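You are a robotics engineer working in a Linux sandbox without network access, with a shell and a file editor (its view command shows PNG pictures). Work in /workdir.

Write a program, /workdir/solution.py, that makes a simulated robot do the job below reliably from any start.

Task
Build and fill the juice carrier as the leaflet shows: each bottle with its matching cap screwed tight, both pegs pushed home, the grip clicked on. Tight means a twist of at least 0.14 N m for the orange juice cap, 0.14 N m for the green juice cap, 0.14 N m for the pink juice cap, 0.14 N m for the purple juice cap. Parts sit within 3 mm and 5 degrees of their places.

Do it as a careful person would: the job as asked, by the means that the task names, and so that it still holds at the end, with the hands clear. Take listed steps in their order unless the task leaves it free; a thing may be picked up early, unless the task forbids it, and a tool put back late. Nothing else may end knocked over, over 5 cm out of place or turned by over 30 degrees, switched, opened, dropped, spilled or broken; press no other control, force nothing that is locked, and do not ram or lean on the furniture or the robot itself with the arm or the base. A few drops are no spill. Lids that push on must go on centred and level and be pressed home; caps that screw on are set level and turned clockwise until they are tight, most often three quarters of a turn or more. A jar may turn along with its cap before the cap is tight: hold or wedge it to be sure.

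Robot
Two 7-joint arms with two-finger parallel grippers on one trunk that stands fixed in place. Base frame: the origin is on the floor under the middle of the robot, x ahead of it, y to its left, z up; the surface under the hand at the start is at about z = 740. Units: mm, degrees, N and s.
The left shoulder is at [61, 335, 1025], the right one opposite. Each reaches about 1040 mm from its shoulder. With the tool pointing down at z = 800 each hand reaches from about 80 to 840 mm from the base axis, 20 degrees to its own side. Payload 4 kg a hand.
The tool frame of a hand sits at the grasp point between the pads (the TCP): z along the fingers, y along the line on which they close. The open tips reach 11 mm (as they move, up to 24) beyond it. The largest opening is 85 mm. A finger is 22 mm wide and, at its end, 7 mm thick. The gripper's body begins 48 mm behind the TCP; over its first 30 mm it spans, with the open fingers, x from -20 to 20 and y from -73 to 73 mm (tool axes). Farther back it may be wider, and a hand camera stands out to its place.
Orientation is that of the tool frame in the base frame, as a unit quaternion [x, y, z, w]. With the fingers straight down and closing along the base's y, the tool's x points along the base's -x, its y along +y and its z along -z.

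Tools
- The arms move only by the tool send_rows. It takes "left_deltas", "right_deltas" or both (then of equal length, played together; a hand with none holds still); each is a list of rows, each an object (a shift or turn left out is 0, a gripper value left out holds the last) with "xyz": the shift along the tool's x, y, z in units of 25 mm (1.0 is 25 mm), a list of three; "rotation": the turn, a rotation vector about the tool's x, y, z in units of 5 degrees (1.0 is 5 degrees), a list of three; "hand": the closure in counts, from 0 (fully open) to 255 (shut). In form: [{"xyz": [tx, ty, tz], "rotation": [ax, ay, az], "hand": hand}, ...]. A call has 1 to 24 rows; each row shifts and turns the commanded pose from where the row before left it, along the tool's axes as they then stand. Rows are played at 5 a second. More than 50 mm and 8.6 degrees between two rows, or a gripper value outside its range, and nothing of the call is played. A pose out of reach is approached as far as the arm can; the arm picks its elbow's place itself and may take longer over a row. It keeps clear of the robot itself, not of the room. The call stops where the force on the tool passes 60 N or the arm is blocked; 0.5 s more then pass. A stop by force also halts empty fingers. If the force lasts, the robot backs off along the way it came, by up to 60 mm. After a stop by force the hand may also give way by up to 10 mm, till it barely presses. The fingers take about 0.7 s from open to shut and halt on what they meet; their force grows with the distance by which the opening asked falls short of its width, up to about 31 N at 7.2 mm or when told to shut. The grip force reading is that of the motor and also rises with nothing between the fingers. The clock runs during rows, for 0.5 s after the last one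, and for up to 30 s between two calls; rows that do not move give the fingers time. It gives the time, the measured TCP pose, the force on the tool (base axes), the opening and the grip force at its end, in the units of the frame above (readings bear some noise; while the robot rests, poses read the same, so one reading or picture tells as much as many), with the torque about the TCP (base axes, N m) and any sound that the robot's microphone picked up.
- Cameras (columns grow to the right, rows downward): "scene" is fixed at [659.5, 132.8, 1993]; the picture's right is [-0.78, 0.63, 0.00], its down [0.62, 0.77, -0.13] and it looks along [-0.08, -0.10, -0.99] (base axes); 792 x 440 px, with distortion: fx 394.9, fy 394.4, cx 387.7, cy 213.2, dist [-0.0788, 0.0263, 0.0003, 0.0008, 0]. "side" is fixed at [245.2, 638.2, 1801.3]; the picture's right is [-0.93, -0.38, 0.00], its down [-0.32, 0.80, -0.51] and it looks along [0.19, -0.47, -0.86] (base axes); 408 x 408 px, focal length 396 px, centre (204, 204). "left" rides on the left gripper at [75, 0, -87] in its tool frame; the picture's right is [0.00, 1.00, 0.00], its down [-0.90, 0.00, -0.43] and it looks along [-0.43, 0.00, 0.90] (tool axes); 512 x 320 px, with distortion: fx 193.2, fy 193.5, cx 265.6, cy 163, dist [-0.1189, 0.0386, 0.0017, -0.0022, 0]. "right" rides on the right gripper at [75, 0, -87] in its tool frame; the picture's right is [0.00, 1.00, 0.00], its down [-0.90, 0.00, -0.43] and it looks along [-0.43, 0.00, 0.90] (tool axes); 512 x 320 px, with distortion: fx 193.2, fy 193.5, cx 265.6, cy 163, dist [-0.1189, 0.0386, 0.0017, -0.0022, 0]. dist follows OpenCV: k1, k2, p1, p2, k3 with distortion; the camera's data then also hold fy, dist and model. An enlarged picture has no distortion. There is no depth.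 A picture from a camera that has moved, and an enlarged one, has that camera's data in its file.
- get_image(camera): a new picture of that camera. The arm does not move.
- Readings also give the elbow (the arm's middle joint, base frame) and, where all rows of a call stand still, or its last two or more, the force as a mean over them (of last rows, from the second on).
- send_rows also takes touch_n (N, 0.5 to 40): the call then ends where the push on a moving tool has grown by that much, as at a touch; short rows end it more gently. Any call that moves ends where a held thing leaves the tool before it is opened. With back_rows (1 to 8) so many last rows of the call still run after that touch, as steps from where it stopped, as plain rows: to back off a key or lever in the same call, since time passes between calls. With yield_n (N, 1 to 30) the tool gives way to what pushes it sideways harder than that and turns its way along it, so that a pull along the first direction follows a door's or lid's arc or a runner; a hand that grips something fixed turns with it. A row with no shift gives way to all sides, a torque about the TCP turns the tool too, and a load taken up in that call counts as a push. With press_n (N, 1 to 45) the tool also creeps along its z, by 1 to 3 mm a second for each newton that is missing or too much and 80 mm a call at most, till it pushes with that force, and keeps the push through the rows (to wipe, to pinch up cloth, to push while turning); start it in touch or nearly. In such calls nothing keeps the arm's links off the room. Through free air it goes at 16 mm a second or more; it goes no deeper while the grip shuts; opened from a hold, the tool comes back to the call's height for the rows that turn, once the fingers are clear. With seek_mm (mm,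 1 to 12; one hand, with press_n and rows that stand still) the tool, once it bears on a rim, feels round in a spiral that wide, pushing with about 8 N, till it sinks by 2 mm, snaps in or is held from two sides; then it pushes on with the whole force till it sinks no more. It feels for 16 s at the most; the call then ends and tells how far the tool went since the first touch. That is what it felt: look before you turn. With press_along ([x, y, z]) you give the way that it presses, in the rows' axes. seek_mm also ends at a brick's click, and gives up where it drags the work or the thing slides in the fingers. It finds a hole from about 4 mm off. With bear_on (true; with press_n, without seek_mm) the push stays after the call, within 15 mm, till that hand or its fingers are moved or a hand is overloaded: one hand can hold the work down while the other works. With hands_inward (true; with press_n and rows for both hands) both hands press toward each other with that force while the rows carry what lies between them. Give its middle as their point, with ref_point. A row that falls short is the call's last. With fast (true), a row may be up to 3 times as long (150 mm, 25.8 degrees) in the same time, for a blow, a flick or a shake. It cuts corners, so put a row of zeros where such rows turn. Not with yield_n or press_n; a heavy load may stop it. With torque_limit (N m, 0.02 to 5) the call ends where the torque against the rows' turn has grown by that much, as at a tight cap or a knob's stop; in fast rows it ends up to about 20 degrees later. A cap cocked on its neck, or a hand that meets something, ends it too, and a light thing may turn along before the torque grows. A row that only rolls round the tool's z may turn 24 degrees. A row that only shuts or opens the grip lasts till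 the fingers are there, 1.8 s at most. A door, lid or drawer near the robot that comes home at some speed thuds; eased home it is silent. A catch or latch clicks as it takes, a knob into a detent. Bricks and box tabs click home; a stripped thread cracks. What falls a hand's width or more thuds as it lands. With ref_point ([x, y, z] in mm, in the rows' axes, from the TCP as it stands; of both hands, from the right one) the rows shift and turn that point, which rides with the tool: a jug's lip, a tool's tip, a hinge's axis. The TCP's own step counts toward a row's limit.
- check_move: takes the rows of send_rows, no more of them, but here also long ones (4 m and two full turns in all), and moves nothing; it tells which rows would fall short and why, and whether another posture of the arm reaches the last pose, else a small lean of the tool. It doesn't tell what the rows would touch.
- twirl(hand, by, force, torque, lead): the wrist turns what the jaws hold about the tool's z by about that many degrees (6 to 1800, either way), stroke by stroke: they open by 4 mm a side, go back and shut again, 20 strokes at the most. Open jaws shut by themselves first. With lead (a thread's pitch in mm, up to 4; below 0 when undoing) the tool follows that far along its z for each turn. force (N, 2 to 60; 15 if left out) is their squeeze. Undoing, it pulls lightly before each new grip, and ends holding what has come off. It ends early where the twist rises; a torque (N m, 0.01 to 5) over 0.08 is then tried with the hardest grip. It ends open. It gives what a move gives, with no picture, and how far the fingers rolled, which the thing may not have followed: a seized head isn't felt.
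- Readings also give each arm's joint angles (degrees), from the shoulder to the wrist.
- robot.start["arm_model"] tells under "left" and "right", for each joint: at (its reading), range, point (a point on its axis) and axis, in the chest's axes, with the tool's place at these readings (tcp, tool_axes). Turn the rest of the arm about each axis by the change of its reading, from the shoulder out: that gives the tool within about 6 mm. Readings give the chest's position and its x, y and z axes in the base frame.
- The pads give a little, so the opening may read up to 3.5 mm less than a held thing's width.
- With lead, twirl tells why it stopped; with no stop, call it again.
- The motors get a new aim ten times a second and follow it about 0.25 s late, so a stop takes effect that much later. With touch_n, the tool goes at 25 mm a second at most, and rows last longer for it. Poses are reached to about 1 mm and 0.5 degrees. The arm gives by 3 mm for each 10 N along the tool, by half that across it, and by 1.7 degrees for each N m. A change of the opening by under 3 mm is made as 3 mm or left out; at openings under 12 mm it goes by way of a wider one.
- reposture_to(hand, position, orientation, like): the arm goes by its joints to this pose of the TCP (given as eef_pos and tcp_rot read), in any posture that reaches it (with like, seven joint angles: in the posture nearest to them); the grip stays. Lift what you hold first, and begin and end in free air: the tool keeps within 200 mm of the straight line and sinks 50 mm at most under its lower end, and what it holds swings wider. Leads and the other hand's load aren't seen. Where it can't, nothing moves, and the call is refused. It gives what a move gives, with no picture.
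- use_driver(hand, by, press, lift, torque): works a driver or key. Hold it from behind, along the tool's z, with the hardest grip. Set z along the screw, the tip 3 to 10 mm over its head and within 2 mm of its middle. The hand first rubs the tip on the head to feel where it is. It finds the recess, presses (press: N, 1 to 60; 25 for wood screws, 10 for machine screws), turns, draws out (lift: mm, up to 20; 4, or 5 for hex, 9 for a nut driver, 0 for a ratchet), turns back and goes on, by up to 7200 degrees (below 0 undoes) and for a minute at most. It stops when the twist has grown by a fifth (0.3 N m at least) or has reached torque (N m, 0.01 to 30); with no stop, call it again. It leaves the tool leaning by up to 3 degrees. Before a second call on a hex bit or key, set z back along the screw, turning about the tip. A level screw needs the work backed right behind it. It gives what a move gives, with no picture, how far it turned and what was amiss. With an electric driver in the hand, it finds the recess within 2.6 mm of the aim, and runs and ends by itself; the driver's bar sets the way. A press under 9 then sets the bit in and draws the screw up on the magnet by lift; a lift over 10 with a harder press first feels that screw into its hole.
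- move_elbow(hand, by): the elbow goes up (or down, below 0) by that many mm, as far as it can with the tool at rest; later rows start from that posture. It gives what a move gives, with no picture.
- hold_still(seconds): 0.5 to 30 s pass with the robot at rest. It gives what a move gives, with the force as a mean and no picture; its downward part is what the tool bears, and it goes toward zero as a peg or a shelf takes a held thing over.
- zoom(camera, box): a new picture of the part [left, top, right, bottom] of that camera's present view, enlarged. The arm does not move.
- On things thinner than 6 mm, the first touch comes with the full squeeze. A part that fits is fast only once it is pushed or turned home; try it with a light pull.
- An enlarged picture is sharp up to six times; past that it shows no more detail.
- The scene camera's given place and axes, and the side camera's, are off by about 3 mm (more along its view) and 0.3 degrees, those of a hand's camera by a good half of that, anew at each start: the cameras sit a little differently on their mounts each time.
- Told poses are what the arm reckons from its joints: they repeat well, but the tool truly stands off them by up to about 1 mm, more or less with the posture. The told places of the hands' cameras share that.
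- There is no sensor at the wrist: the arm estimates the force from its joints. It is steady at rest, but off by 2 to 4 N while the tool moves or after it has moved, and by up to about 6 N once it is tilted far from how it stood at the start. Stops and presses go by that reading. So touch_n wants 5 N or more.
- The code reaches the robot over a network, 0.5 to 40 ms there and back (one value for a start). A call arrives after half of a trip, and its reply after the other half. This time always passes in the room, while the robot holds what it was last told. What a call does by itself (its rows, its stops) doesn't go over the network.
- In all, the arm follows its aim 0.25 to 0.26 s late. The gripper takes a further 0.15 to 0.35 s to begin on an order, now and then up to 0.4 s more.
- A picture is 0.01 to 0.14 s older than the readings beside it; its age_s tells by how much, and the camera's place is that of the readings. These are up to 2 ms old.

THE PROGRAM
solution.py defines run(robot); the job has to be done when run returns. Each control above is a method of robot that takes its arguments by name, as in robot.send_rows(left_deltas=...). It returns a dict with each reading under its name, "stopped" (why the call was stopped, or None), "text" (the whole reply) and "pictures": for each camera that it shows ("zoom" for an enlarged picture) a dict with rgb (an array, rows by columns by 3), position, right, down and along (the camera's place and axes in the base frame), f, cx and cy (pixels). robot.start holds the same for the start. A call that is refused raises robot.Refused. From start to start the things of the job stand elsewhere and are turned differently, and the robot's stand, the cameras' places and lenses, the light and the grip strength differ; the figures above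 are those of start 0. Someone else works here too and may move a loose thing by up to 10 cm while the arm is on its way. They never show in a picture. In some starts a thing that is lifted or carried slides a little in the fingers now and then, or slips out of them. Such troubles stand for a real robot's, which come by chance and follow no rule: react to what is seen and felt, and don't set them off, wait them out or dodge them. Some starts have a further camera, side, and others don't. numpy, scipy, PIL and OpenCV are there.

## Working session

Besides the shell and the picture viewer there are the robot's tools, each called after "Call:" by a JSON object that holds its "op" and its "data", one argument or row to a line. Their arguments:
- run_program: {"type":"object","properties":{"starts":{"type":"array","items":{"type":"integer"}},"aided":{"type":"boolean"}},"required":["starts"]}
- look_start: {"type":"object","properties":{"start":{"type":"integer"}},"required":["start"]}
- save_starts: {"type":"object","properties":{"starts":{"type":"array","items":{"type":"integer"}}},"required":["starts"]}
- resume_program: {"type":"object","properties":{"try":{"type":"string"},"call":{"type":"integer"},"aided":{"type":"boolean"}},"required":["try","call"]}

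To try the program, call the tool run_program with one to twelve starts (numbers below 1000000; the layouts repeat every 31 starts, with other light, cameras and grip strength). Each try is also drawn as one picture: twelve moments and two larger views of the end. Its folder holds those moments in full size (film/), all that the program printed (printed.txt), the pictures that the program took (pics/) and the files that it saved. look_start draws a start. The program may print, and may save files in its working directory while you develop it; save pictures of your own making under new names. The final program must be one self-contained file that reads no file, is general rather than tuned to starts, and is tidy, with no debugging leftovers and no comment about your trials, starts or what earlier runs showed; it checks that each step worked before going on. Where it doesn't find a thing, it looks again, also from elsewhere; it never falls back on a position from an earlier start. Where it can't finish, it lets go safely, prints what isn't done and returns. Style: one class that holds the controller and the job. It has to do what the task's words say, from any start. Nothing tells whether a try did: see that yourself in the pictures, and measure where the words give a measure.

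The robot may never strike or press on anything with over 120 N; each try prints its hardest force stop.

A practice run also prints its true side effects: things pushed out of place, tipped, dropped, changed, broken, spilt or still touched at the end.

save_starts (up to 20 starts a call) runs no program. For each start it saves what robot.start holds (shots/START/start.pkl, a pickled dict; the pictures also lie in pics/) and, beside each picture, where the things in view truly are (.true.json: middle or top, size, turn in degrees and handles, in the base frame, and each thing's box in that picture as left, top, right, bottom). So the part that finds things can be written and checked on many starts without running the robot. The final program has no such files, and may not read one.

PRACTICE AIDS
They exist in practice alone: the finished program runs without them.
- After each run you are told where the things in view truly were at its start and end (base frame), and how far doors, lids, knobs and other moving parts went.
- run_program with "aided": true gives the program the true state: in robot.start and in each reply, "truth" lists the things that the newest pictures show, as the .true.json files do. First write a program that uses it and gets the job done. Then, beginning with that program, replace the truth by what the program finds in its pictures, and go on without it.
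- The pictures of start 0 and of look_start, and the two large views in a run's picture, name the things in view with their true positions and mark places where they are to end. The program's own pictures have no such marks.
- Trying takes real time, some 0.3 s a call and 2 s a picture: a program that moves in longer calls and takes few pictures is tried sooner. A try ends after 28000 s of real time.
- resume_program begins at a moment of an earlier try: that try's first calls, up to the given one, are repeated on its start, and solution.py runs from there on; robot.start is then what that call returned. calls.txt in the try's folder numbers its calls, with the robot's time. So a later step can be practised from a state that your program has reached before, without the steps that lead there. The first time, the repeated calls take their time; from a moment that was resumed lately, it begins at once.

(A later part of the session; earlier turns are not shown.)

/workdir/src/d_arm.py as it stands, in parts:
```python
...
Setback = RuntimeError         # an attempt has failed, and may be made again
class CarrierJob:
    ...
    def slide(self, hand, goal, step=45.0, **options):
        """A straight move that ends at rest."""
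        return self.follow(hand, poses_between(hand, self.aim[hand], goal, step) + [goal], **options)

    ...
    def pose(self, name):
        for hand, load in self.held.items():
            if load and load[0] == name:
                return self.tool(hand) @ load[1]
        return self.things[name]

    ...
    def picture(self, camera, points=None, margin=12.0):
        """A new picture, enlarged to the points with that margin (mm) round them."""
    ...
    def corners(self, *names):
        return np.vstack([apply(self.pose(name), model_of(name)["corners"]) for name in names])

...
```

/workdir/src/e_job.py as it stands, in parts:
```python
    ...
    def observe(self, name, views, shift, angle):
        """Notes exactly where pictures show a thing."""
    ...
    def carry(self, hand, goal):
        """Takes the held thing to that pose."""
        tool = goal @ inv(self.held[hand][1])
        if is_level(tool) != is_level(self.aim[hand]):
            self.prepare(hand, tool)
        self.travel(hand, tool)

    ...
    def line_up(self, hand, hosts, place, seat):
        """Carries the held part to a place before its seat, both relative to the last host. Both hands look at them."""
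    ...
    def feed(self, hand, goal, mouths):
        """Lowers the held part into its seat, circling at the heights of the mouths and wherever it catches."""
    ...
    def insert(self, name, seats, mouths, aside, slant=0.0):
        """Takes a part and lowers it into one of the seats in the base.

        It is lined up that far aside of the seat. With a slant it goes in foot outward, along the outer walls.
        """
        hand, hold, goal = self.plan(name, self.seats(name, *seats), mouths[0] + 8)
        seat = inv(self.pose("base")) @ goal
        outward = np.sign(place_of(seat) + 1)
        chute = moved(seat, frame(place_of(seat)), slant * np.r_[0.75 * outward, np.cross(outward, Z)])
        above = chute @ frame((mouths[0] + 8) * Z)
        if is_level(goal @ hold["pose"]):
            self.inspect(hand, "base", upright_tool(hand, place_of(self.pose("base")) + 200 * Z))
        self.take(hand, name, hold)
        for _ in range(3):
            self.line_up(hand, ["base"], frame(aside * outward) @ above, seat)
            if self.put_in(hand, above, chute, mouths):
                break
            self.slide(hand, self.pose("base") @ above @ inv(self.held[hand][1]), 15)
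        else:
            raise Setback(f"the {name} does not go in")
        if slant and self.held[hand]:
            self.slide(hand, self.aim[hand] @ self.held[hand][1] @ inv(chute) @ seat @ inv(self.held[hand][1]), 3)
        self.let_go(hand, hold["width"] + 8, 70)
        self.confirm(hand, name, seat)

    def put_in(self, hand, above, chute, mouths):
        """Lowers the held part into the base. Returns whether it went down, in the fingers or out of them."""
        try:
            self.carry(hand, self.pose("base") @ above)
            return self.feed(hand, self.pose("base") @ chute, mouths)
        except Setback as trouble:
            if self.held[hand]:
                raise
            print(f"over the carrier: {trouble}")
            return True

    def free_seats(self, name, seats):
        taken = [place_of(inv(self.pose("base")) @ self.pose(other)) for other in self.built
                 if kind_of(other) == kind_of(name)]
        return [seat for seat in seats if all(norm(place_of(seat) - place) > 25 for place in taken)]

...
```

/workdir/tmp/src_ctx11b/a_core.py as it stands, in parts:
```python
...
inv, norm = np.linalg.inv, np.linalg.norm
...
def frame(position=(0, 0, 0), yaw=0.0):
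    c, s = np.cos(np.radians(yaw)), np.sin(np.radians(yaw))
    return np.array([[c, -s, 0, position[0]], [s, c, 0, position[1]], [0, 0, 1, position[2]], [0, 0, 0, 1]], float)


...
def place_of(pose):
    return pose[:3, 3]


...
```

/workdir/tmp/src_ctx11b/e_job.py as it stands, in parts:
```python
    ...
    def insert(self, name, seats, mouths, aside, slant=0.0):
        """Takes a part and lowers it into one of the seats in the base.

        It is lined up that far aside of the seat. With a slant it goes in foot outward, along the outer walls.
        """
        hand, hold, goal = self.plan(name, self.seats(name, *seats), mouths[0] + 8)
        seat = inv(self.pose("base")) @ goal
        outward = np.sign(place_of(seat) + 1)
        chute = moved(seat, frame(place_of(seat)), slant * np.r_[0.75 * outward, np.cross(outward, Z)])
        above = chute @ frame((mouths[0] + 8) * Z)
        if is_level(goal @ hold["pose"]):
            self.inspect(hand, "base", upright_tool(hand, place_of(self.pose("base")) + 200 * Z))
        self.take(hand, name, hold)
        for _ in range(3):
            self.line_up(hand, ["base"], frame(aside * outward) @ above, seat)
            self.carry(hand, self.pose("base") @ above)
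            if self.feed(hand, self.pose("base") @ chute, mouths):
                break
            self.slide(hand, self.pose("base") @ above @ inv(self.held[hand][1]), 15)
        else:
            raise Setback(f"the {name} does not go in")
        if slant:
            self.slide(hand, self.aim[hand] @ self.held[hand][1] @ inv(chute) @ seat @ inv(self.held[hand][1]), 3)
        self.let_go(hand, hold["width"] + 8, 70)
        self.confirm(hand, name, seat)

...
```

```bash
cd /workdir && grep -n -A14 'Traceback' runs/056_start52299/log.txt | head -60; grep -nE 'FAULT|HUNT|^!!' runs/056_start52299/log.txt | head -60
```

```text
47:Traceback (most recent call last):
48-  File "solution.py", line 2384, in loud
49-    try: action()
50-         ~~~~~~^^
51-  File "solution.py", line 2222, in <lambda>
52-    if not self.attempt(title, lambda: self.do_step(title, name, step)):
53-                                       ~~~~~~~~~~~~^^^^^^^^^^^^^^^^^^^
54-  File "solution.py", line 2214, in do_step
55-    step(name)
56-    ~~~~^^^^^^
57-  File "solution.py", line 1950, in fit_slat
58-    self.insert(name, seats, (78 - height,), 25 * Y)
59-    ~~~~~~~~~~~^^^^^^^^^^^^^^^^^^^^^^^^^^^^^^^^^^^^^
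60-  File "solution.py", line 1929, in insert
61-    self.confirm(hand, name, seat)
--
184:Traceback (most recent call last):
185-  File "solution.py", line 2384, in loud
186-    try: action()
187-         ~~~~~~^^
188-  File "solution.py", line 2222, in <lambda>
189-    if not self.attempt(title, lambda: self.do_step(title, name, step)):
190-                                       ~~~~~~~~~~~~^^^^^^^^^^^^^^^^^^^
191-  File "solution.py", line 2214, in do_step
192-    step(name)
193-    ~~~~^^^^^^
194-  File "solution.py", line 1981, in fit_bottle
195-    self.insert(name, [frame((*CELLS[name.split()[0]], 12))], (66, 8), 0 * X, slant=3)
196-    ~~~~~~~~~~~^^^^^^^^^^^^^^^^^^^^^^^^^^^^^^^^^^^^^^^^^^^^^^^^^^^^^^^^^^^^^^^^^^^^^^^
197-  File "solution.py", line 1929, in insert
198-    self.confirm(hand, name, seat)
44:## FAULT plain slat 2 ('drop', 0, 0, 0)
46:!! plain slat 2 KeyError('plain slat 2')
78:  f031 HUNT plain slat 2 at [430.  47. 760.] views 3: sup 0.58/443 col 0.30 mid [458.6  16.2 755.6] up [0.01 0.93 0.37] cpu 25
79:  f032 HUNT plain slat 2 at [461.  16. 780.] views 3: sup 0.61/515 col 0.52 mid [471.4  19.1 793.7] up [-0.1   0.42 -0.9 ] cpu 34
84:!! plain slat 2 RuntimeError('the fingers missed the plain slat 2')
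87:  f035 HUNT plain slat 2 at [335.  -5. 760.] views 3: sup 0.49/506 col 0.30 mid [373.1  -3.4 763.2] up [-0.   -0.99 -0.14] cpu 50
88:  f036 HUNT plain slat 2 at [462.  16. 780.] views 3: sup 0.93/605 col 0.52 mid [449.7  13.7 822. ] up [ 0.1  -0.09 -0.99] cpu 58
181:## FAULT orange bottle ('drop', 0, 0, 0)
183:!! orange bottle KeyError('orange bottle')
215:  f093 HUNT orange bottle at [418. -28. 760.] views 3: sup 0.31/327 col 0.55 mid [431.9   4.6 812.1] up [-0.43  0.78  0.45] cpu 94
216:  f094 HUNT orange bottle at [418. -22. 780.] views 3: sup 0.49/496 col 0.62 mid [425.2  11.5 817.7] up [ 0.41 -0.91 -0.11] cpu 106
218:!! orange bottle RuntimeError('the orange bottle is nowhere to be seen')
221:  f096 HUNT orange bottle at [418. -22. 780.] views 3: sup 0.40/424 col 0.64 mid [421.3  11.7 816.2] up [ 0.08 -1.   -0.04] cpu 118
223:!! orange bottle RuntimeError('the orange bottle is nowhere to be seen')
226:  f098 HUNT orange bottle at [418. -22. 780.] views 3: None cpu 128
228:!! orange bottle RuntimeError('the orange bottle is nowhere to be seen')
231:  f100 HUNT orange bottle at [418. -22. 780.] views 3: None cpu 140
233:!! orange bottle RuntimeError('the orange bottle is nowhere to be seen')
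236:  f102 HUNT orange bottle at [418. -22. 780.] views 3: sup 0.40/395 col 0.60 mid [424.7   4.6 816.4] up [ 0.84 -0.4   0.37] cpu 152
238:!! orange bottle RuntimeError('the orange bottle is nowhere to be seen')
241:  f104 HUNT orange bottle at [418. -22. 780.] views 3: sup 0.38/444 col 0.49 mid [417.8   5.3 812.7] up [-0.96  0.08 -0.27] cpu 164
243:!! orange bottle RuntimeError('the orange bottle is nowhere to be seen')
246:  f106 HUNT orange bottle at [418. -22. 780.] views 3: sup 0.39/407 col 0.61 mid [426.2   2.2 810.9] up [-0.74  0.48  0.47] cpu 176
248:!! orange bottle RuntimeError('the orange bottle is nowhere to be seen')
251:  f108 HUNT orange bottle at [418. -22. 780.] views 3: sup 0.31/350 col 0.59 mid [429.3 -31.7 802.3] up [-0.04 -1.    0.07] cpu 187
253:!! orange bottle RuntimeError('the orange bottle is nowhere to be seen')
256:  f110 HUNT orange bottle at [418. -22. 780.] views 3: sup 0.51/278 col 0.68 mid [431.  -24.9 802.6] up [-0.07 -0.02 -1.  ] cpu 198
259:!! orange bottle RuntimeError('the orange bottle is nowhere to be seen')
262:  f112 HUNT orange bottle at [418. -22. 780.] views 3: sup 0.36/369 col 0.50 mid [430.7  -1.4 812.8] up [-0.24 -0.47  0.85] cpu 210
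264:!! orange bottle RuntimeError('the orange bottle is nowhere to be seen')
267:  f114 HUNT orange bottle at [418. -22. 780.] views 3: None cpu 222
269:!! orange bottle RuntimeError('the orange bottle is nowhere to be seen')
```

```bash
cd /workdir && sed -n 60,78p runs/056_start52299/log.txt; sed -n 1,330p src/d_arm.py
```

```text
  File "solution.py", line 1929, in insert
    self.confirm(hand, name, seat)
    ~~~~~~~~~~~~^^^^^^^^^^^^^^^^^^
  File "solution.py", line 1782, in confirm
    error = self.misfit(hand, name, seat)
  File "solution.py", line 1762, in misfit
    views = [self.picture(hand, self.corners("base", name), 5)]
                                ~~~~~~~~~~~~^^^^^^^^^^^^^^
  File "solution.py", line 1424, in corners
    return np.vstack([apply(self.pose(name), model_of(name)["corners"]) for name in names])
                            ~~~~~~~~~^^^^^^
  File "solution.py", line 1059, in pose
    return self.things[name]
           ~~~~~~~~~~~^^^^^^
KeyError: 'plain slat 2'

== drawing back call 100 clock 186.9 real 186 cpu 14
== plain slat 2 call 102 clock 192.4 real 190 cpu 14
  f031 HUNT plain slat 2 at [430.  47. 760.] views 3: sup 0.58/443 col 0.30 mid [458.6  16.2 755.6] up [0.01 0.93 0.37] cpu 25


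# ------------------------------------------------------------------ the arms

def tool_pose(numbers):
    """The tool's pose from six numbers: its place, its lean from straight down (two) and its twist."""
    return frame(numbers[:3]) @ turn((*numbers[3:5], 0)) @ frame(yaw=numbers[5]) @ DOWN


def arm_vector(hand, pose):
    return place_of(pose) - WRIST * pose[:3, 2] - SHOULDER * (1, SIDE[hand], 1)


def is_level(pose):
    return pose[2, 2] > -0.3


def posture(hand, pose):
    """The seven joint angles that reach the pose with the elbow at its highest."""
    mirror = np.array([1, SIDE[hand], 1])
    x, y, z = arm_vector(hand, pose) * mirror
    span = np.clip(norm((x, y, z)), UPPER_ARM - FOREARM + 1, UPPER_ARM + FOREARM - 1)
    bend = np.arccos((span ** 2 - UPPER_ARM ** 2 - FOREARM ** 2) / (2 * UPPER_ARM * FOREARM))
    lean = np.arctan2(np.hypot(x, y), z) - np.arctan2(FOREARM * np.sin(bend), UPPER_ARM + FOREARM * np.cos(bend))
    heading, lean, bend = np.degrees([np.arctan2(y, x), lean, bend])
    forearm = frame(yaw=heading) @ turn((lean + bend) * Y)
    r = forearm[:3, :3].T @ (pose[:3, :3] * np.outer(mirror, mirror))
    sign = -1 if is_level(pose) else 1
    wrist = np.degrees([np.arctan2(sign * r[1, 2], sign * r[0, 2]), sign * np.arccos(np.clip(r[2, 2], -1, 1)),
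                        np.arctan2(-sign * r[2, 1], sign * r[2, 0])])
    return np.r_[-heading, lean, 0, bend, wrist]


def tool_numbers(hand, pose):
    """The inverse of tool_pose, with the twist inside the range of that hand's last joint."""
    lean = unit(np.cross(-Z, pose[:3, 2])) * np.degrees(np.arccos(np.clip(-pose[2, 2], -1, 1)))
    joints = posture(hand, pose)
    near = SIDE[hand] * (180 - joints[0] - joints[6] + joints[4] * np.cos(np.radians(joints[1] + joints[3])))
    return np.r_[place_of(pose), lean[:2], near + wrap(yaw_of(turn(-lean) @ pose @ DOWN) - near)]


def strain(hand, pose):
    """Zero for a comfortable pose, infinite for one out of reach."""
    arm, joints = arm_vector(hand, pose), posture(hand, pose)
    span, ahead = norm(arm), np.inf if is_level(pose) else arm[0] + max(0, SIDE[hand] * arm[1])
    heading, sway, bend, twist = np.abs(joints[[0, 4, 5, 6]] - (0, 0, 0, EASY_TWIST))
    if not ARM_SPAN[0] - 1 < span < ARM_SPAN[1] + 1 or heading > 90 or sway > 135 or bend > 113 or twist > 150:
        return np.inf
    excess = np.array([span - 680, 320 - span, 170 - ahead, heading - 65, 12 - joints[1], sway - 90, bend - 100,
                       25 - bend, twist - 90])
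    return ((excess.clip(0) / (30, 30, 20, 8, 10, 20, 8, 10, 35)) ** 2).sum()


def within_reach(hand, pose, roomy=False):
    """The pose, shifted level as far as is needed; if roomy, also so that the elbow stays ahead of the shoulder."""
    arm = arm_vector(hand, pose)
    level = np.sqrt(max(np.clip(norm(arm), ARM_SPAN[0], ARM_SPAN[1]) ** 2 - arm[2] ** 2, 0))
    under_elbow = FOREARM ** 2 - (0.98 * UPPER_ARM - arm[2]) ** 2
    if roomy and under_elbow > 0:
        level = max(level, 0.2 * UPPER_ARM + np.sqrt(under_elbow))
    return frame(unit(arm * (1, 1, 0)) * (level - norm(arm[:2]))) @ pose


def upright_tool(hand, place, twist=0.0):
    """The tool pointing down at that place, turned by so much from the middle of its range."""
    x, y, _ = np.asarray(place) - SHOULDER * (1, SIDE[hand], 1)
    return tool_pose([*place, 0, 0, np.degrees(np.arctan2(y, x)) + SIDE[hand] * (180 - EASY_TWIST + twist)])


def poses_between(hand, start, end, step=45.0):
    a, b = tool_numbers(hand, start), tool_numbers(hand, end)
    n = int(max(norm((b - a)[:3]) / step, (norm((b - a)[3:5]) + abs(b[5] - a[5])) / 8)) + 1
    return [tool_pose(a + (b - a) * (k + 1) / n) for k in range(n)]


def rows_along(start, poses):
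    """Rows that lead through the poses. The robot rounds shifts to 0.1 mm, so each row makes up for the one before."""
    rows = []
    for pose in poses:
        step = inv(start) @ pose
        step[:3, 3] = place_of(step).round(1)
        rows.append({"xyz": (place_of(step) / 25).tolist(), "rotation": (rotvec_of(step) / 5).tolist()})
        start = start @ step
    return rows


def closure(gap):
    return int(np.clip(round((85.1 - gap) * 3), 0, 255))


@functools.cache
def gripper_body(gap, boxes=None):
    """The gripper, or its first so many boxes, as a body that hides things and stands in the way."""
    grown = gripper_boxes(gap)[:boxes] + np.outer((-1.5, 1.5), X + Z)
    return shape(*[box(*bounds.T) for bounds in grown], spacing=5.0)


def arm_line(hand, pose):
    """Points along the middle of the arm, from the elbow to the gripper."""
    heading, lean = posture(hand, pose)[:2]
    elbow = frame(SHOULDER, -heading) @ turn(lean * Y) @ frame(UPPER_ARM * Z)
    joints = [place_of(elbow) * (1, SIDE[hand], 1), apply(pose, -WRIST * Z), apply(pose, -170 * Z)]
    return np.vstack([np.linspace(a, b, 6) for a, b in zip(joints, joints[1:])])


def arms_apart(poses):
    return cKDTree(arm_line("left", poses["left"])).query(arm_line("right", poses["right"]))[0].min()


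def from_above(pose, hold, table):
    """Whether the hand comes from above and stays over the table in that hold on a thing with that pose."""
    tool = pose @ hold["pose"]
    return tool[2, 2] < -0.49 and lowest_point(tool, hold["width"]) > table + 0.4


def partners(name, tool, gap):
    """The holds in which a hand can take over a board from the other one, whose tool has that pose on it."""
    points = skins([(gripper_body(gap + 16), tool)])[::3]
    return [{**hold, "opening": 26} for hold in GRASPS[kind_of(name)] if hold["cost"] < 0.5
            and abs(hold["pose"][:3, 2] @ tool[:3, 2]) < 0.3
            and box_distance(apply(inv(hold["pose"]), points), gripper_boxes(26)) > 8]


# ------------------------------------------------------------------ the controller

Setback = RuntimeError         # an attempt has failed, and may be made again


class CarrierJob:
    """Controls both arms and does the job."""

    def __init__(self, robot):
        self.robot = robot
        self.reading = dict(robot.start)
        self.table = TABLE
        self.things = {name: frame((0, y, 12)) for name, y in RACK_SLOTS.items()}
        self.things["rack"] = frame()                      # pose of each thing that was found and is not in a hand
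        self.racked = list(RACK_SLOTS)                     # the boards that stand in the rack
        self.built = []                                    # the parts that are in the carrier
        self.astray = {}                                   # parts that may have fallen, with where they last were
        self.held = {hand: None for hand in SIDE}          # name and pose in the tool frame
        self.grip_gap = {hand: 0.0 for hand in SIDE}       # the opening at the last grip
        self.origin = None                                 # where the held thing stood
        self.finished = []                                 # the steps done that do not add a part
        self.missed = {hand: [] for hand in SIDE}          # the poses in which a hand has failed
        self.sounds, self.rng = [], np.random.default_rng(0)
        self.scene_error, self.tiles, self.last_tones = None, {}, None
        self.aim = {hand: self.tool(hand) for hand in SIDE}
        self.aim_variance = {hand: np.ones(2) for hand in SIDE}
        self.at_work = sorted(SIDE, key=lambda hand: SIDE[hand] * self.aim[hand][1, 3])
        self.lens = {camera: as_camera(picture) for camera, picture in robot.start["pictures"].items()}
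        self.mount = {hand: inv(self.tool(hand)) @ self.lens[hand]["pose"] for hand in SIDE}
        self.mount_error = {hand: None for hand in SIDE}

    # -------------------------------------------------------------- readings and plain moves

    def call(self, control, **arguments):
        reply = getattr(self.robot, control)(**arguments)
        self.reading.update(reply)
        self.sounds += [line for line in reply["text"].splitlines() if line.startswith("heard")]
        return reply

    def tool(self, hand):
        pose = frame(self.reading[f"{hand}_eef_pos"])
        pose[:3, :3] = Rotation.from_quat(self.reading[f"{hand}_tcp_rot"]).as_matrix()
        return pose

    def gap(self, hand):
        return self.reading[f"{hand}_finger_gap"]

    def force(self, hand):
        return np.array(self.reading[f"{hand}_wrist_force"], float)

    def reset_aim(self, hand):
        self.aim[hand], self.aim_variance[hand] = self.tool(hand), np.ones(2)

    def track_aim(self, hand, distance):
        """Rows start from the robot's own aim, which is only known from where the tool stops after free moves.

        The variances of its place and turn are in units of that of one stop. The first grows with the distance moved.
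        """
        error, variance = inv(self.aim[hand]) @ self.tool(hand), self.aim_variance[hand]
        variance += (0.02 + variance[1] * (distance / 70) ** 2, 0.02)
        if norm(place_of(error)) < 1.5 * np.sqrt(1 + variance[0]):
            variance /= 1 + variance
            change = frame(variance[0] * place_of(error)) @ turn(variance[1] * rotvec_of(error))
            self.aim[hand] = self.aim[hand] @ change

    def follow(self, hand, poses, gap=None, **options):
        """Moves through the poses. Returns whether the hand got to the last one."""
        start = self.aim[hand]
        for first in range(0, len(poses), 24):
            part = poses[first:first + 24]
            rows = rows_along(self.aim[hand], part)
            if gap is not None:
                rows[0]["hand"] = closure(gap)
            reply = self.call("send_rows", **{f"{hand}_deltas": rows}, **options)
            self.aim[hand] = part[-1]
            ended = reply["stopped"] or (first + 24 < len(poses) and "out of reach" in reply["text"])
            if ended:
                self.reset_aim(hand)
            self.check_hold(hand)
            if ended:
                return False
        error = inv(self.aim[hand]) @ self.tool(hand)
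        if norm(place_of(error)) > 4 or norm(rotvec_of(error)) > 2:
            self.reset_aim(hand)
            return False
        if not options:
            self.track_aim(hand, norm(place_of(self.aim[hand] - start)))
        return True

    def check_hold(self, hand):
        if self.held[hand] and self.gap(hand) < self.grip_gap[hand] - 3:
            name = self.held[hand][0]
            self.lose(name)
            raise Setback(f"the {name} slipped out of the fingers")

    def slide(self, hand, goal, step=45.0, **options):
        """A straight move that ends at rest."""
        return self.follow(hand, poses_between(hand, self.aim[hand], goal, step) + [goal], **options)

    def slide_both(self, goals, step):
        rows = {f"{hand}_deltas": rows_along(self.aim[hand], poses_between(hand, self.aim[hand], goals[hand], step))
                for hand in SIDE}
        count = max(map(len, rows.values()))
        reply = self.call("send_rows", **{key: some + [{}] * (count - len(some)) for key, some in rows.items()})
        self.aim.update({hand: self.tool(hand) for hand in SIDE} if reply["stopped"] else goals)
        return not reply["stopped"]

    def set_gap(self, hand, gap):
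        self.call("send_rows", **{f"{hand}_deltas": [{"hand": closure(gap)}]})

    # -------------------------------------------------------------- the room

    def pose(self, name):
        for hand, load in self.held.items():
            if load and load[0] == name:
                return self.tool(hand) @ load[1]
        return self.things[name]

    def group(self, name):
        """The things that move as one with the named one."""
        if name == "base":
            return ["base", *self.built]
        return ["rack", *self.racked] if name in ("rack", *self.racked) else [name]

    def note(self, name, pose):
        """Notes where a thing is. What stands in the base, or with it in the rack, goes along."""
        change = pose @ inv(self.things.setdefault(name, pose))
        for other in self.group(name):
            self.things[other] = change @ self.things[other]

    def loads(self):
        return [load[0] for load in self.held.values() if load]

    def is_known(self, name):
        return name in self.things and self.things[name][2, 3] > self.table - 50

    def has_fallen(self, name):
        return self.is_loose(name) and kind_of(name) in PINCH_LINES and self.pose(name)[2, 2] < 0.994

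    def is_loose(self, name):
        return name in self.things and name not in ("base", *self.racked, *self.built)

    def is_on_neck(self, name):
        """Whether it is a cap that sits about level on its own bottle, and so may be screwed on."""
        bottle = name.replace("cap", "bottle")
        if kind_of(name) != "cap" or bottle not in self.built:
            return False
        pose = inv(self.pose(bottle)) @ self.pose(name)
        return norm(place_of(pose) - CAP_HEIGHT * Z) < 12 and pose[2, 2] > 0.94

    def lose(self, name):
        """Notes that a thing is no longer known to be where it was."""
        if name != "base":
            self.astray[name] = self.pose(name)
        self.things.pop(name, None)
        self.built = [other for other in self.built if other != name]
        self.held = {hand: None if load and load[0] == name else load for hand, load in self.held.items()}

    def doubt(self, name):
        """Has a loose thing searched for anew, as it may have been knocked over."""
        if self.is_loose(name):
            self.lose(name)

    def bodies(self, *skipped):
        """Model and pose of everything in the room and in the hands, but for the named things."""
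        return [(model_of(name), self.pose(name)) for name in (*self.things, *self.loads()) if name not in skipped]

    def gripper(self, hand):
        return gripper_body(round(self.gap(hand))), self.tool(hand)

    def obstacles(self, *skipped):
        return skins(self.bodies(*skipped))

    def clearance(self, tool, gap, points, load=None):
        """Free distance round the gripper, and round what it holds, at that pose."""
        local = apply(inv(tool), points)
        near = (np.abs(local[:, 0] - 24) < 110) & (np.abs(local[:, 1]) < 105) & (local[:, 2] < 56)
        result = min(30, lowest_point(tool, gap) - self.table + 8, box_distance(local[near], gripper_boxes(gap)))
        if load:
            model, pose = model_of(load[0]), tool @ load[1]
            result = min(result, box_distance(apply(inv(pose), points), model["bounds"][None]),
                         apply(pose, model["corners"])[:, 2].min() - self.table + 8)
        return result

    def crowding(self, tool, width, opening, points):
        """The cost of coming to that pose with the fingers so far open, and of closing them to the width."""
        free = min(self.clearance(tool @ frame(-back * Z), opening, points) for back in (0, 20, 45, 85))
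        return np.inf if free < 0.5 or lowest_point(tool, width) < self.table - 0.5 else 6 * max(0, 1 - free / 8) ** 2

    def route(self, hand, goal, gap):
        """A way to the goal that suits the arm and keeps clear of everything. A load is kept low."""
        start, load = self.aim[hand], self.held[hand]
        points = np.vstack([self.obstacles(load and load[0])[::3], skins([self.gripper(OTHER[hand])])])
        ends = [(self.clearance(pose, gap, points, load), place_of(pose)) for pose in (start, goal)]
        way, floor = (place_of(goal) - place_of(start)) * (1, 1, 0), min(start[2, 3], goal[2, 3])
        track = np.array([tool_numbers(hand, pose) for pose in poses_between(hand, start, goal, 30)[:-1]])
        if not len(track):
            return [goal, goal]
        arch = np.sin(np.linspace(0, np.pi, len(track) + 2))[1:-1, None]

        def lifted(pose, height):
            return within_reach(hand, frame((height - pose[2, 3]) * Z) @ pose, norm(way) > 250)

        def lowest(pose):
            margin = min(22, *[free - 2 + 0.3 * norm((place - place_of(pose))[:2]) for free, place in ends])
            heights = np.arange(floor if load else pose[2, 3], 1300, 15)
            return next((z for z in heights if self.clearance(lifted(pose, z), gap, points, load) >= margin), 1300)
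```

```bash
cd /workdir && sed -n 330,643p src/d_arm.py
```

```text
            return next((z for z in heights if self.clearance(lifted(pose, z), gap, points, load) >= margin), 1300)

        def option(bow, righting):
            """Cost and corners of a way that bows aside, and on which the tool's lean lessens by that share."""
            numbers = track + arch * (bow * np.r_[np.cross(Z, way), 0, 0, 0] - righting * track * (0, 0, 0, 1, 1, 0))
            poses = [tool_pose(row) for row in numbers]
            heights = np.array([start[2, 3], *[lowest(pose) for pose in poses], goal[2, 3]])
            heights[1:-1] = np.max([heights[:-2], heights[1:-1], heights[2:]], 0)
            heights = np.minimum(np.maximum.accumulate(heights), np.maximum.accumulate(heights[::-1])[::-1])[1:-1]
            first, last = [within_reach(hand, frame(max(0, z - pose[2, 3]) * Z) @ pose)
                           for pose, z in ((start, heights[0]), (goal, heights[-1]))]
            corners = [first, first, *[lifted(pose, z) for pose, z in zip(poses, heights)], last, last, goal, goal]
            worst = min(30, max(strain(hand, pose) for pose in corners))
            cost = (heights.mean() - floor) * (1 if load else 0.2) + 5 * max(0, heights.max() - 1150)
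            return cost + 25 * max(0, worst - 2), corners

        least, corners = np.inf, None
        bows = (0, 0.2, -0.2, 0.4, -0.4, 0.6, -0.6) if norm(way) > 150 else (0,)
        rightings = (0,) if is_level(start) or is_level(goal) else (0, 1)
        ways = [(60 * abs(bow) + 30 * righting, bow, righting) for bow in bows for righting in rightings]
        for extra, bow, righting in sorted(ways):
            cost, found = option(bow, righting) if extra < least else (np.inf, None)
            if cost + extra < least:
                least, corners = cost + extra, found
        return sum([poses_between(hand, a, b) for a, b in zip([start, *corners], corners)], [])

    def travel(self, hand, goal, gap=None):
        """Goes to the goal round everything. Where the arm falls short, it tries once more from a fresh posture."""
        if hand not in self.at_work:
            self.at_work.append(hand)
        for fresh in (False, True):
            if fresh:
                self.unwind(hand)
            if self.follow(hand, self.route(hand, goal, max(self.gap(hand), gap or 0)), gap):
                return
            if self.reading["stopped"]:
                break
            if norm(place_of(goal - self.aim[hand])) < 12 and self.slide(hand, goal):
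                return
            if is_level(goal):
                break
        self.missed[hand].append(goal)
        raise Setback(f"the {hand} hand did not get to its goal")

    def effort(self, hand, tool):
        """The strain of a pose, and more for each time that the hand failed to get to one like it or to grip there."""
        return strain(hand, tool) + 12 * sum(
            norm(place_of(pose - tool)) < 130 and norm(rotvec_of(inv(pose) @ tool)) < 25 for pose in self.missed[hand])

    def reposture(self, hand, goal):
        """Goes by the joints to a pose in free air, or near it, and so ends with the elbow up and the wrist unwound."""
        for shift in ((0, 0, 0), (0, 0, 60), (0, 100, 0), (80, 0, 0), (-80, 60, 30), (0, 220, 60), (60, -100, 100)):
            near = within_reach(hand, frame(np.multiply(shift, (1, SIDE[hand], 1))) @ goal)
            try:
                self.call("reposture_to", hand=hand, like=posture(hand, near).tolist(),
                          position=place_of(near).tolist(),
                          orientation=Rotation.from_matrix(near[:3, :3]).as_quat().tolist())
            except self.robot.Refused:
                continue
            self.reset_aim(hand)
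            self.check_hold(hand)
            return
        raise Setback(f"the {hand} arm finds no way into another posture")

    def raised(self, hand, pose):
        return within_reach(hand, frame(((1140 if self.held[hand] else 1090) - pose[2, 3]) * Z) @ pose, True)

    def unwind(self, hand):
        """Rises into free air and ends there in an easy posture, with the tool pointing down."""
        self.slide(hand, self.raised(hand, self.aim[hand]))
        x, y, z = place_of(self.aim[hand])
        self.reposture(hand, self.raised(hand, upright_tool(hand, (max(x, 300), y, z))))

    def prepare(self, hand, goal):
        """Brings the arm into a posture from which plain moves lead to the goal."""
        joints, best = np.array(self.reading[f"{hand}_joint angles"]), posture(hand, self.tool(hand))
        if joints[1] < 0 or np.abs(joints - best).max() > 100 or is_level(self.aim[hand]):
            self.unwind(hand)
        if is_level(goal):
            self.travel(hand, self.raised(hand, upright_tool(hand, place_of(goal) - 100 * goal[:3, 2])))
            self.reposture(hand, self.raised(hand, goal))

    def reach(self, hand, goal, gap=85):
        """Takes the empty hand to a pose, with the other one out of the way."""
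        self.park(OTHER[hand])
        self.prepare(hand, goal)
        self.travel(hand, within_reach(hand, goal), gap)

    def park(self, hand):
        """Takes the hand out to its own side, out of the other's way and out of the pictures."""
        if hand in self.at_work:
            rest = upright_tool(hand, (260, 730 * SIDE[hand], 1000))
            self.prepare(hand, rest)
            self.travel(hand, rest, None if self.held[hand] else 85)
            self.at_work.remove(hand)

    def park_both(self):
        """The hand that came last leaves first. If it cannot, the other one goes first the next time."""
        self.at_work.reverse()
        for hand in list(self.at_work):
            self.park(hand)

    # -------------------------------------------------------------- looking

    def picture(self, camera, points=None, margin=12.0):
        """A new picture, enlarged to the points with that margin (mm) round them."""
        lens = dict(self.lens[camera])
        if camera in SIDE:
            lens["pose"] = self.tool(camera) @ self.mount[camera]
        size = np.array(lens["rgb"].shape[1::-1])
        picture = None
        if points is not None:
            uv = project(lens, np.vstack([points + margin * d for d in np.r_[np.eye(3), -np.eye(3)]]))
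            low, high = uv.min(0).clip(0, size), uv.max(0).clip(0, size)
            finest = lens["f"] / (3.2 * norm(points.mean(0) - place_of(lens["pose"])))
            half = size / 2 * max(((high - low) / size).max(), finest, 1 / 5)
            if half[0] < 0.45 * size[0]:
                middle = ((low + high) / 2).clip(half, size - half)
                corners = np.r_[middle - half, middle + half].round().astype(int).tolist()
                picture = self.call("zoom", camera=camera, box=corners)["pictures"]["zoom"]
        picture = picture or self.call("get_image", camera=camera)["pictures"][camera]
        if camera not in SIDE:
            return as_view(picture)
        tool, error = self.tool(camera), self.mount_error[camera]
        view = as_view(picture, np.eye(4) if error is None else tool @ error @ inv(tool))
        view["covers"] = [(gripper_body(round(self.gap(camera)), 16), tool), self.gripper(OTHER[camera])]
        return view

    def vantage(self, hand, points, worth, subject=None, later=()):
        """The pose from which that hand's camera best sees the points. worth rates (0 to 1) the directions to it.

        The pose leaves room for the other hand to turn, where it is and at the later poses.
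        """
        middle, other = points.mean(0), OTHER[hand]
        covers, busy = [*self.bodies(subject), self.gripper(other)], [self.aim[other], *later]
        swept = [(self.gripper(other)[0], pose @ frame(yaw=yaw)) for pose in busy for yaw in range(0, 360, 60)]
        obstacles, best = skins([*self.bodies(), *swept])[::3], (np.inf, None)
        tools = [frame(middle) @ sight for sight in SIGHTS]
        eyes = [place_of(tool @ self.mount[hand]) for tool in tools]
        costs = [self.effort(hand, tool) + 15 * (1 - worth(unit(eye - middle))) for tool, eye in zip(tools, eyes)]
        for cost, tool, eye in sorted(zip(costs, tools, eyes), key=rank):
            if cost >= best[0]:
                break
            way = poses_between(hand, self.aim[hand], tool)
            pairs = [(tool, pose) for pose in later] + [(pose, busy[0]) for pose in (frame(80 * Z) @ tool, *way[::-3])]
            if (all(arms_apart({hand: own, other: pose}) > 230 for own, pose in pairs)
                    and self.clearance(tool, 85, obstacles) >= 25):
                cost += 15 * (1 - unhidden(points, eye, covers).mean()) + len(way) / 10
                best = min(best, (cost, tool), key=rank)
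        return best[1]

    def overview(self):
        """A sharp view of the whole table, pieced together from enlarged pictures of the scene camera."""
        self.park_both()
        whole = self.picture("scene")
        size = np.array(whole["rgb"].shape[1::-1])
        tile = size * min(1, 1.25 * whole["f"] / (whole["pose"][2, 3] - self.table))
        uv = project(whole, box(np.arange(300, 1000, 25), np.arange(-680, 700, 25), (self.table, self.table + 80)))
        uv = uv[(uv > 0).all(1) & (uv < size).all(1)]
        low, high = np.minimum(uv.min(0), size - tile), np.maximum(uv.max(0) - tile, 0)
        counts = np.ceil((high - low).clip(0) / (0.92 * tile)).astype(int) + 1
        for corner in itertools.product(*[np.linspace(low[k], high[k], counts[k]) for k in (0, 1)]):
            inside = ((uv > corner) & (uv < corner + tile)).all(1)
            left, top, right, bottom = corners = np.r_[corner, corner + tile].astype(int).tolist()
            tones = whole["tones"][top:bottom, left:right]
            if inside.any() and (corner not in self.tiles or norm(tones - self.tiles[corner][0], axis=2).max() > 0.2):
                picture = self.call("zoom", camera="scene", box=corners)["pictures"]["zoom"]
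                self.tiles[corner] = tones.copy(), as_camera(picture)
        view = top_view([whole, *[view for _, view in self.tiles.values()]], (200, -800), (1250, 800), self.table, 1.25)
        return view if self.scene_error is None else {**view, "pose": self.scene_error @ view["pose"]}

    def find(self, view, name, least, anywhere=True):
        """Looks for a thing where it was, or anywhere in the picture. Returns whether it was found with that merit."""
        old, group = self.things.get(name), self.group(name)
        parts = [(model_of(other), paint_of(other), np.eye(4) if other == name else inv(old) @ self.things[other])
                 for other in group]
        rest = {**view, "vacant": view["vacant"].copy()}
        for other, pose in self.things.items():
            if other != name and sort_of(other) == sort_of(name):
                blank_out(rest, model_of(other), pose)
        pose, merit = settle(rest, parts, old, old, 8, 3) if self.is_known(name) else (None, -1)
        if anywhere and (pose is None or (abs(old[2, 3] - self.table) < 4 and not self.has_fallen(name))):
            elsewhere = search(rest, parts, frame(self.table * Z), yaws_of(name if len(group) == 1 else "rack"))
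            pose, merit = elsewhere if elsewhere[1] > merit + 0.1 else (pose, merit)
        self.found(name, view, pose, merit, anywhere)
        if merit < max(least, 0.45 if name == "grip" else 0):          # shadows have the grip's colour
            return False
        if old is not None and "bottle" not in map(kind_of, group[1:]):
            period = SYMMETRY[kind_of(name)]
            pose = about(place_of(pose), frame(yaw=period * round(yaw_of(old @ inv(pose)) / period))) @ pose
        if old is None or norm(place_of(pose) - place_of(old)) > 6 or norm(rotvec_of(inv(old) @ pose)) > 15:
            self.note(name, pose)
        for model, _, place in parts:
            blank_out(view, model, pose @ place)
        return True

    def survey(self, wanted):
        """Finds everything on the table anew, as things may have been moved. The wanted thing has to be found."""
        view = self.overview()
        changed = self.last_tones is not None and norm(view["tones"] - self.last_tones, axis=2) > 0.2
        self.last_tones = view["tones"]
        names = [name for name in KIT if name not in (*self.built, *self.racked, *self.astray, *self.loads())]
        for name in [name for name in names if not self.find(view, name, 0.55, anywhere=False)]:
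            self.find(view, name, 0.25)
        for name in ("base", "rack", *self.astray, wanted):
            if not self.is_known(name) and name not in self.loads():
                least = 0.55 if name in self.astray else 0.25
                if not (name in self.astray and self.hunt(name, view, changed) or self.find(view, name, least)):
                    self.look_around(name, least)
                self.astray.pop(name, None)

    def hunt(self, name, top, changed):
        """Searches for a part that may have fallen, however it lies. Returns whether it was found."""
        model, paint = model_of(name), paint_of(name)
        radius = norm(model["bounds"][1] - model["middle"])
        mass = cv2.GaussianBlur(paint_map(top, paint) * (top["vacant"] + changed) / 255, (0, 0), radius / 4)
        spots = []
        while len(spots) < 3 and mass.max() > 0.08:
            peak = cv2.minMaxLoc(mass)[3]
            cv2.circle(mass, peak, int(radius + 30), 0, -1)
            spots += filter(in_work_area, [point_under(top, peak, self.table + 20)])
        last, points = apply(self.astray[name], model["middle"]), self.obstacles()
        perch = points[norm((points - last)[:, :2], axis=1) < 25, 2].max(initial=0)
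        spots.insert(1, np.r_[last[:2], self.table + 40])
        if self.table + 100 < perch < last[2] + radius:
            spots.insert(0, np.r_[last[:2], perch])
        for spot in spots:
            views = self.views_round(spot, radius + 45)
            for view, other in itertools.product(views, self.things):
                if paint_of(other) == paint:
                    blank_out(view, model_of(other), self.things[other])
            result = len(views) > 1 and locate(model, paint, views, spot, self.bodies(), self.table)
            self.hunted(name, views, spot, result)
            if result and result["merit"] > 0.08 * max(result["count"], 100):
                pose = rolled_right(model, views, result["pose"], self.bodies()) if name == "grip" else result["pose"]
                pose = at_rest(model, pose, self.table)
                if name.startswith("green slat") and not reads_upright(views, pose):
                    pose = pose @ about(model["middle"], turn(180 * X))
                self.things[name] = max(same_poses(name, pose), key=lambda pose: pose[2, 2])
                if self.is_on_neck(name):
                    self.things[name] = frame(place_of(pose))
                return True
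        return False

    def views_round(self, spot, radius):
        """Pictures of a place from three sides, other ones each time, by the hand that is nearer to it."""
        hand, views, rays = "left" if spot[1] > 0 else "right", [], []
        first = unit(np.r_[self.rng.uniform(-0.7, 0.7, 2), 1])

        def worth(ray):
            return np.prod(np.linalg.svd([*rays, ray])[1]) if rays else ray @ first

        self.park(OTHER[hand])
        for _ in range(3):
            tool = self.vantage(hand, spot + ring(radius / 2, 10), worth)
            if tool is not None:
                self.reach(hand, tool)
                views.append(self.picture(hand, spot[None], radius))
                rays.append(unit(place_of(views[-1]["pose"]) - spot))
        return views

    def look_around(self, name, least):
        """Searches for a thing that the scene camera does not show with the hands' cameras."""
        likely = "right" if kind_of(name) in ("cap", "bottle") else "left"
        for hand in (likely, OTHER[likely]):
            for x, y, twist in ((650, 330, 0), (450, 400, 90), (450, 150, -90), (650, 60, 0), (600, 560, 0)):
                self.reach(hand, upright_tool(hand, (x, y * SIDE[hand], 1030), twist))
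                view = self.picture(hand)
                for model, pose in self.bodies(*self.group(name)) + view["covers"]:
                    blank_out(view, model, pose, 4)
                if self.find(view, name, least):
                    return
        raise Setback(f"the {name} is nowhere to be seen")

    def corners(self, *names):
        return np.vstack([apply(self.pose(name), model_of(name)["corners"]) for name in names])

    def refine(self, name, views, shift, angle):
        """Fits a standing thing to pictures, up to about that shift and turn from where it is thought to be."""
        model, near = model_of(name), np.array([shift, shift, 0.7, 0.05, 0.05, angle])
        result = fit_twice(model, self.pose(name), views, near, near * (3, 3, 1, 1, 1, 2),
                           frame(apply(self.pose(name), model["middle"])), self.bodies(name))
        result["share"] = paint_share(views[0], model, paint_of(name), result["pose"], self.bodies(name))
        self.seen(name, views, result)
        return result

    def calibrate(self, hand):
        """Finds how the hand's camera sits on its mount, from views of the base from all round."""
        shots, self.mount_error[hand] = [], None
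        for twist, height in ((-100, 170), (0, 215), (100, 170)):
            place = place_of(self.pose("base")) + height * Z
            self.reach(hand, upright_tool(hand, place, twist))
            view = self.picture(hand, self.corners("base"))
            rough = self.refine("base", [view], 4, 2)
            result = fit(MODELS["base"], rough["pose"], [view], (1, 1, 1, 0.4, 0.4, 0.4), view["pose"])
            self.seen("base", [view], result)
            if result["support"] < 0.35:
                raise Setback("the base is not where it should be")
            shots.append((self.tool(hand), *result["matches"][0]))
        base, camera = self.pose("base"), frame(place_of(self.mount[hand]))

        def unpack(v):
            return moved(np.eye(4), camera, v[:6]), base @ frame(v[6:9], v[9])

        def residuals(v):
            error, pose = unpack(v)
            parts = [np.r_[v[:6], v[8]] / (2, 2, 2, 0.3, 0.3, 0.3, 1)]
            for tool, view, points, uv, normal, weight in shots:
                shown = project({**view, "pose": tool @ error @ inv(tool) @ view["pose"]}, apply(pose, points))
                parts.append(((shown - uv) * normal).sum(1) * np.sqrt(weight))
            return np.concatenate(parts)

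        solution = least_squares(residuals, np.zeros(10))
        self.mount_error[hand], self.things["base"] = unpack(solution.x)
```

```bash
cd /workdir && cp -r src tmp/src_ctx12a && cat ed.py && cat > tmp/e1.py <<'EOF'
import sys; sys.path.insert(0, "/workdir")
p = "/workdir/src/e_job.py"
s = open(p).read()
def sub(a, b):
    global s
    assert s.count(a) == 1, (s.count(a), a)
    s = s.replace(a, b)
sub('''        views = [self.picture(hand, self.corners("base", name), 5)]
        self.observe("base", views, 3, 2)
''', '''        self.things.setdefault(name, self.pose("base") @ seat)
        views = [self.picture(hand, self.corners("base", name), 5)]
        self.observe("base", views, 3, 2)
''')
sub('''        for _ in range(3):
            self.line_up(hand, ["base"], frame(aside * outward) @ above, seat)
            if self.put_in(hand, above, chute, mouths):
                break
            self.slide(hand, self.pose("base") @ above @ inv(self.held[hand][1]), 15)
        else:
            raise Setback(f"the {name} does not go in")
''', '''        with self.unless_in_seat(name, seat):
            for _ in range(3):
                self.line_up(hand, ["base"], frame(aside * outward) @ above, seat)
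                self.carry(hand, self.pose("base") @ above)
                if self.feed(hand, self.pose("base") @ chute, mouths):
                    break
                self.slide(hand, self.pose("base") @ above @ inv(self.held[hand][1]), 15)
            else:
                raise Setback(f"the {name} does not go in")
''')
sub('''        if slant and self.held[hand]:
            self.slide(hand, self.aim[hand] @ self.held[hand][1] @ inv(chute) @ seat @ inv(self.held[hand][1]), 3)
''', '''            if slant:
                self.slide(hand, self.aim[hand] @ self.held[hand][1] @ inv(chute) @ seat @ inv(self.held[hand][1]), 3)
''')
a = s.index("    def put_in("); b = s.index("    def free_seats(")
s = s[:a] + '''    @contextlib.contextmanager
    def unless_in_seat(self, name, seat):
        """Lets the work go on if the part slips out right over its seat, where it is then looked for."""
        try:
            yield
        except Setback as trouble:
            if name not in self.astray or norm(place_of(self.astray[name] - self.pose("base") @ seat)[:2]) > 15:
                raise
            print(f"over the carrier: {trouble}")

''' + s[b:]
s = s.replace("unless_in_seat", "over_seat")
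open(p, "w").write(s)
EOF
python3 tmp/e1.py && sed -n '/def insert/,/def free_seats/p' src/e_job.py; grep -n "astray" src/*.py | grep -v '^src/z'
```

```text
def sub(path, old, new, count=1):
    s=open(path).read()
    assert old in s, (path, old[:60])
    open(path,'w').write(s.replace(old,new,count))
def between(path, a, b, new):
    s=open(path).read()
    i=s.index(a); j=s.index(b,i+1)
    open(path,'w').write(s[:i]+new+s[j:])
    def insert(self, name, seats, mouths, aside, slant=0.0):
        """Takes a part and lowers it into one of the seats in the base.

        It is lined up that far aside of the seat. With a slant it goes in foot outward, along the outer walls.
        """
        hand, hold, goal = self.plan(name, self.seats(name, *seats), mouths[0] + 8)
        seat = inv(self.pose("base")) @ goal
        outward = np.sign(place_of(seat) + 1)
        chute = moved(seat, frame(place_of(seat)), slant * np.r_[0.75 * outward, np.cross(outward, Z)])
        above = chute @ frame((mouths[0] + 8) * Z)
        if is_level(goal @ hold["pose"]):
            self.inspect(hand, "base", upright_tool(hand, place_of(self.pose("base")) + 200 * Z))
        self.take(hand, name, hold)
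        with self.over_seat(name, seat):
            for _ in range(3):
                self.line_up(hand, ["base"], frame(aside * outward) @ above, seat)
                self.carry(hand, self.pose("base") @ above)
                if self.feed(hand, self.pose("base") @ chute, mouths):
                    break
                self.slide(hand, self.pose("base") @ above @ inv(self.held[hand][1]), 15)
            else:
                raise Setback(f"the {name} does not go in")
            if slant:
                self.slide(hand, self.aim[hand] @ self.held[hand][1] @ inv(chute) @ seat @ inv(self.held[hand][1]), 3)
        self.let_go(hand, hold["width"] + 8, 70)
        self.confirm(hand, name, seat)

    @contextlib.contextmanager
    def over_seat(self, name, seat):
        """Lets the work go on if the part slips out right over its seat, where it is then looked for."""
        try:
            yield
        except Setback as trouble:
            if name not in self.astray or norm(place_of(self.astray[name] - self.pose("base") @ seat)[:2]) > 15:
                raise
            print(f"over the carrier: {trouble}")

    def free_seats(self, name, seats):
src/d_arm.py:140:        self.astray = {}                                   # parts that may have fallen, with where they last were
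src/d_arm.py:277:            self.astray[name] = self.pose(name)
src/d_arm.py:531:        names = [name for name in KIT if name not in (*self.built, *self.racked, *self.astray, *self.loads())]
src/d_arm.py:534:        for name in ("base", "rack", *self.astray, wanted):
src/d_arm.py:536:                least = 0.55 if name in self.astray else 0.25
src/d_arm.py:537:                if not (name in self.astray and self.hunt(name, view, changed) or self.find(view, name, least)):
src/d_arm.py:539:                self.astray.pop(name, None)
src/d_arm.py:551:        last, points = apply(self.astray[name], model["middle"]), self.obstacles()
src/e_job.py:316:        self.astray.pop(name, None)
src/e_job.py:478:            if name not in self.astray or norm(place_of(self.astray[name] - self.pose("base") @ seat)[:2]) > 15:
src/e_job.py:711:                if kind_of(name) in PINCH_LINES and not self.astray:
src/x.py:57:        for name in self.given_up: self.astray.pop(name, None)
```

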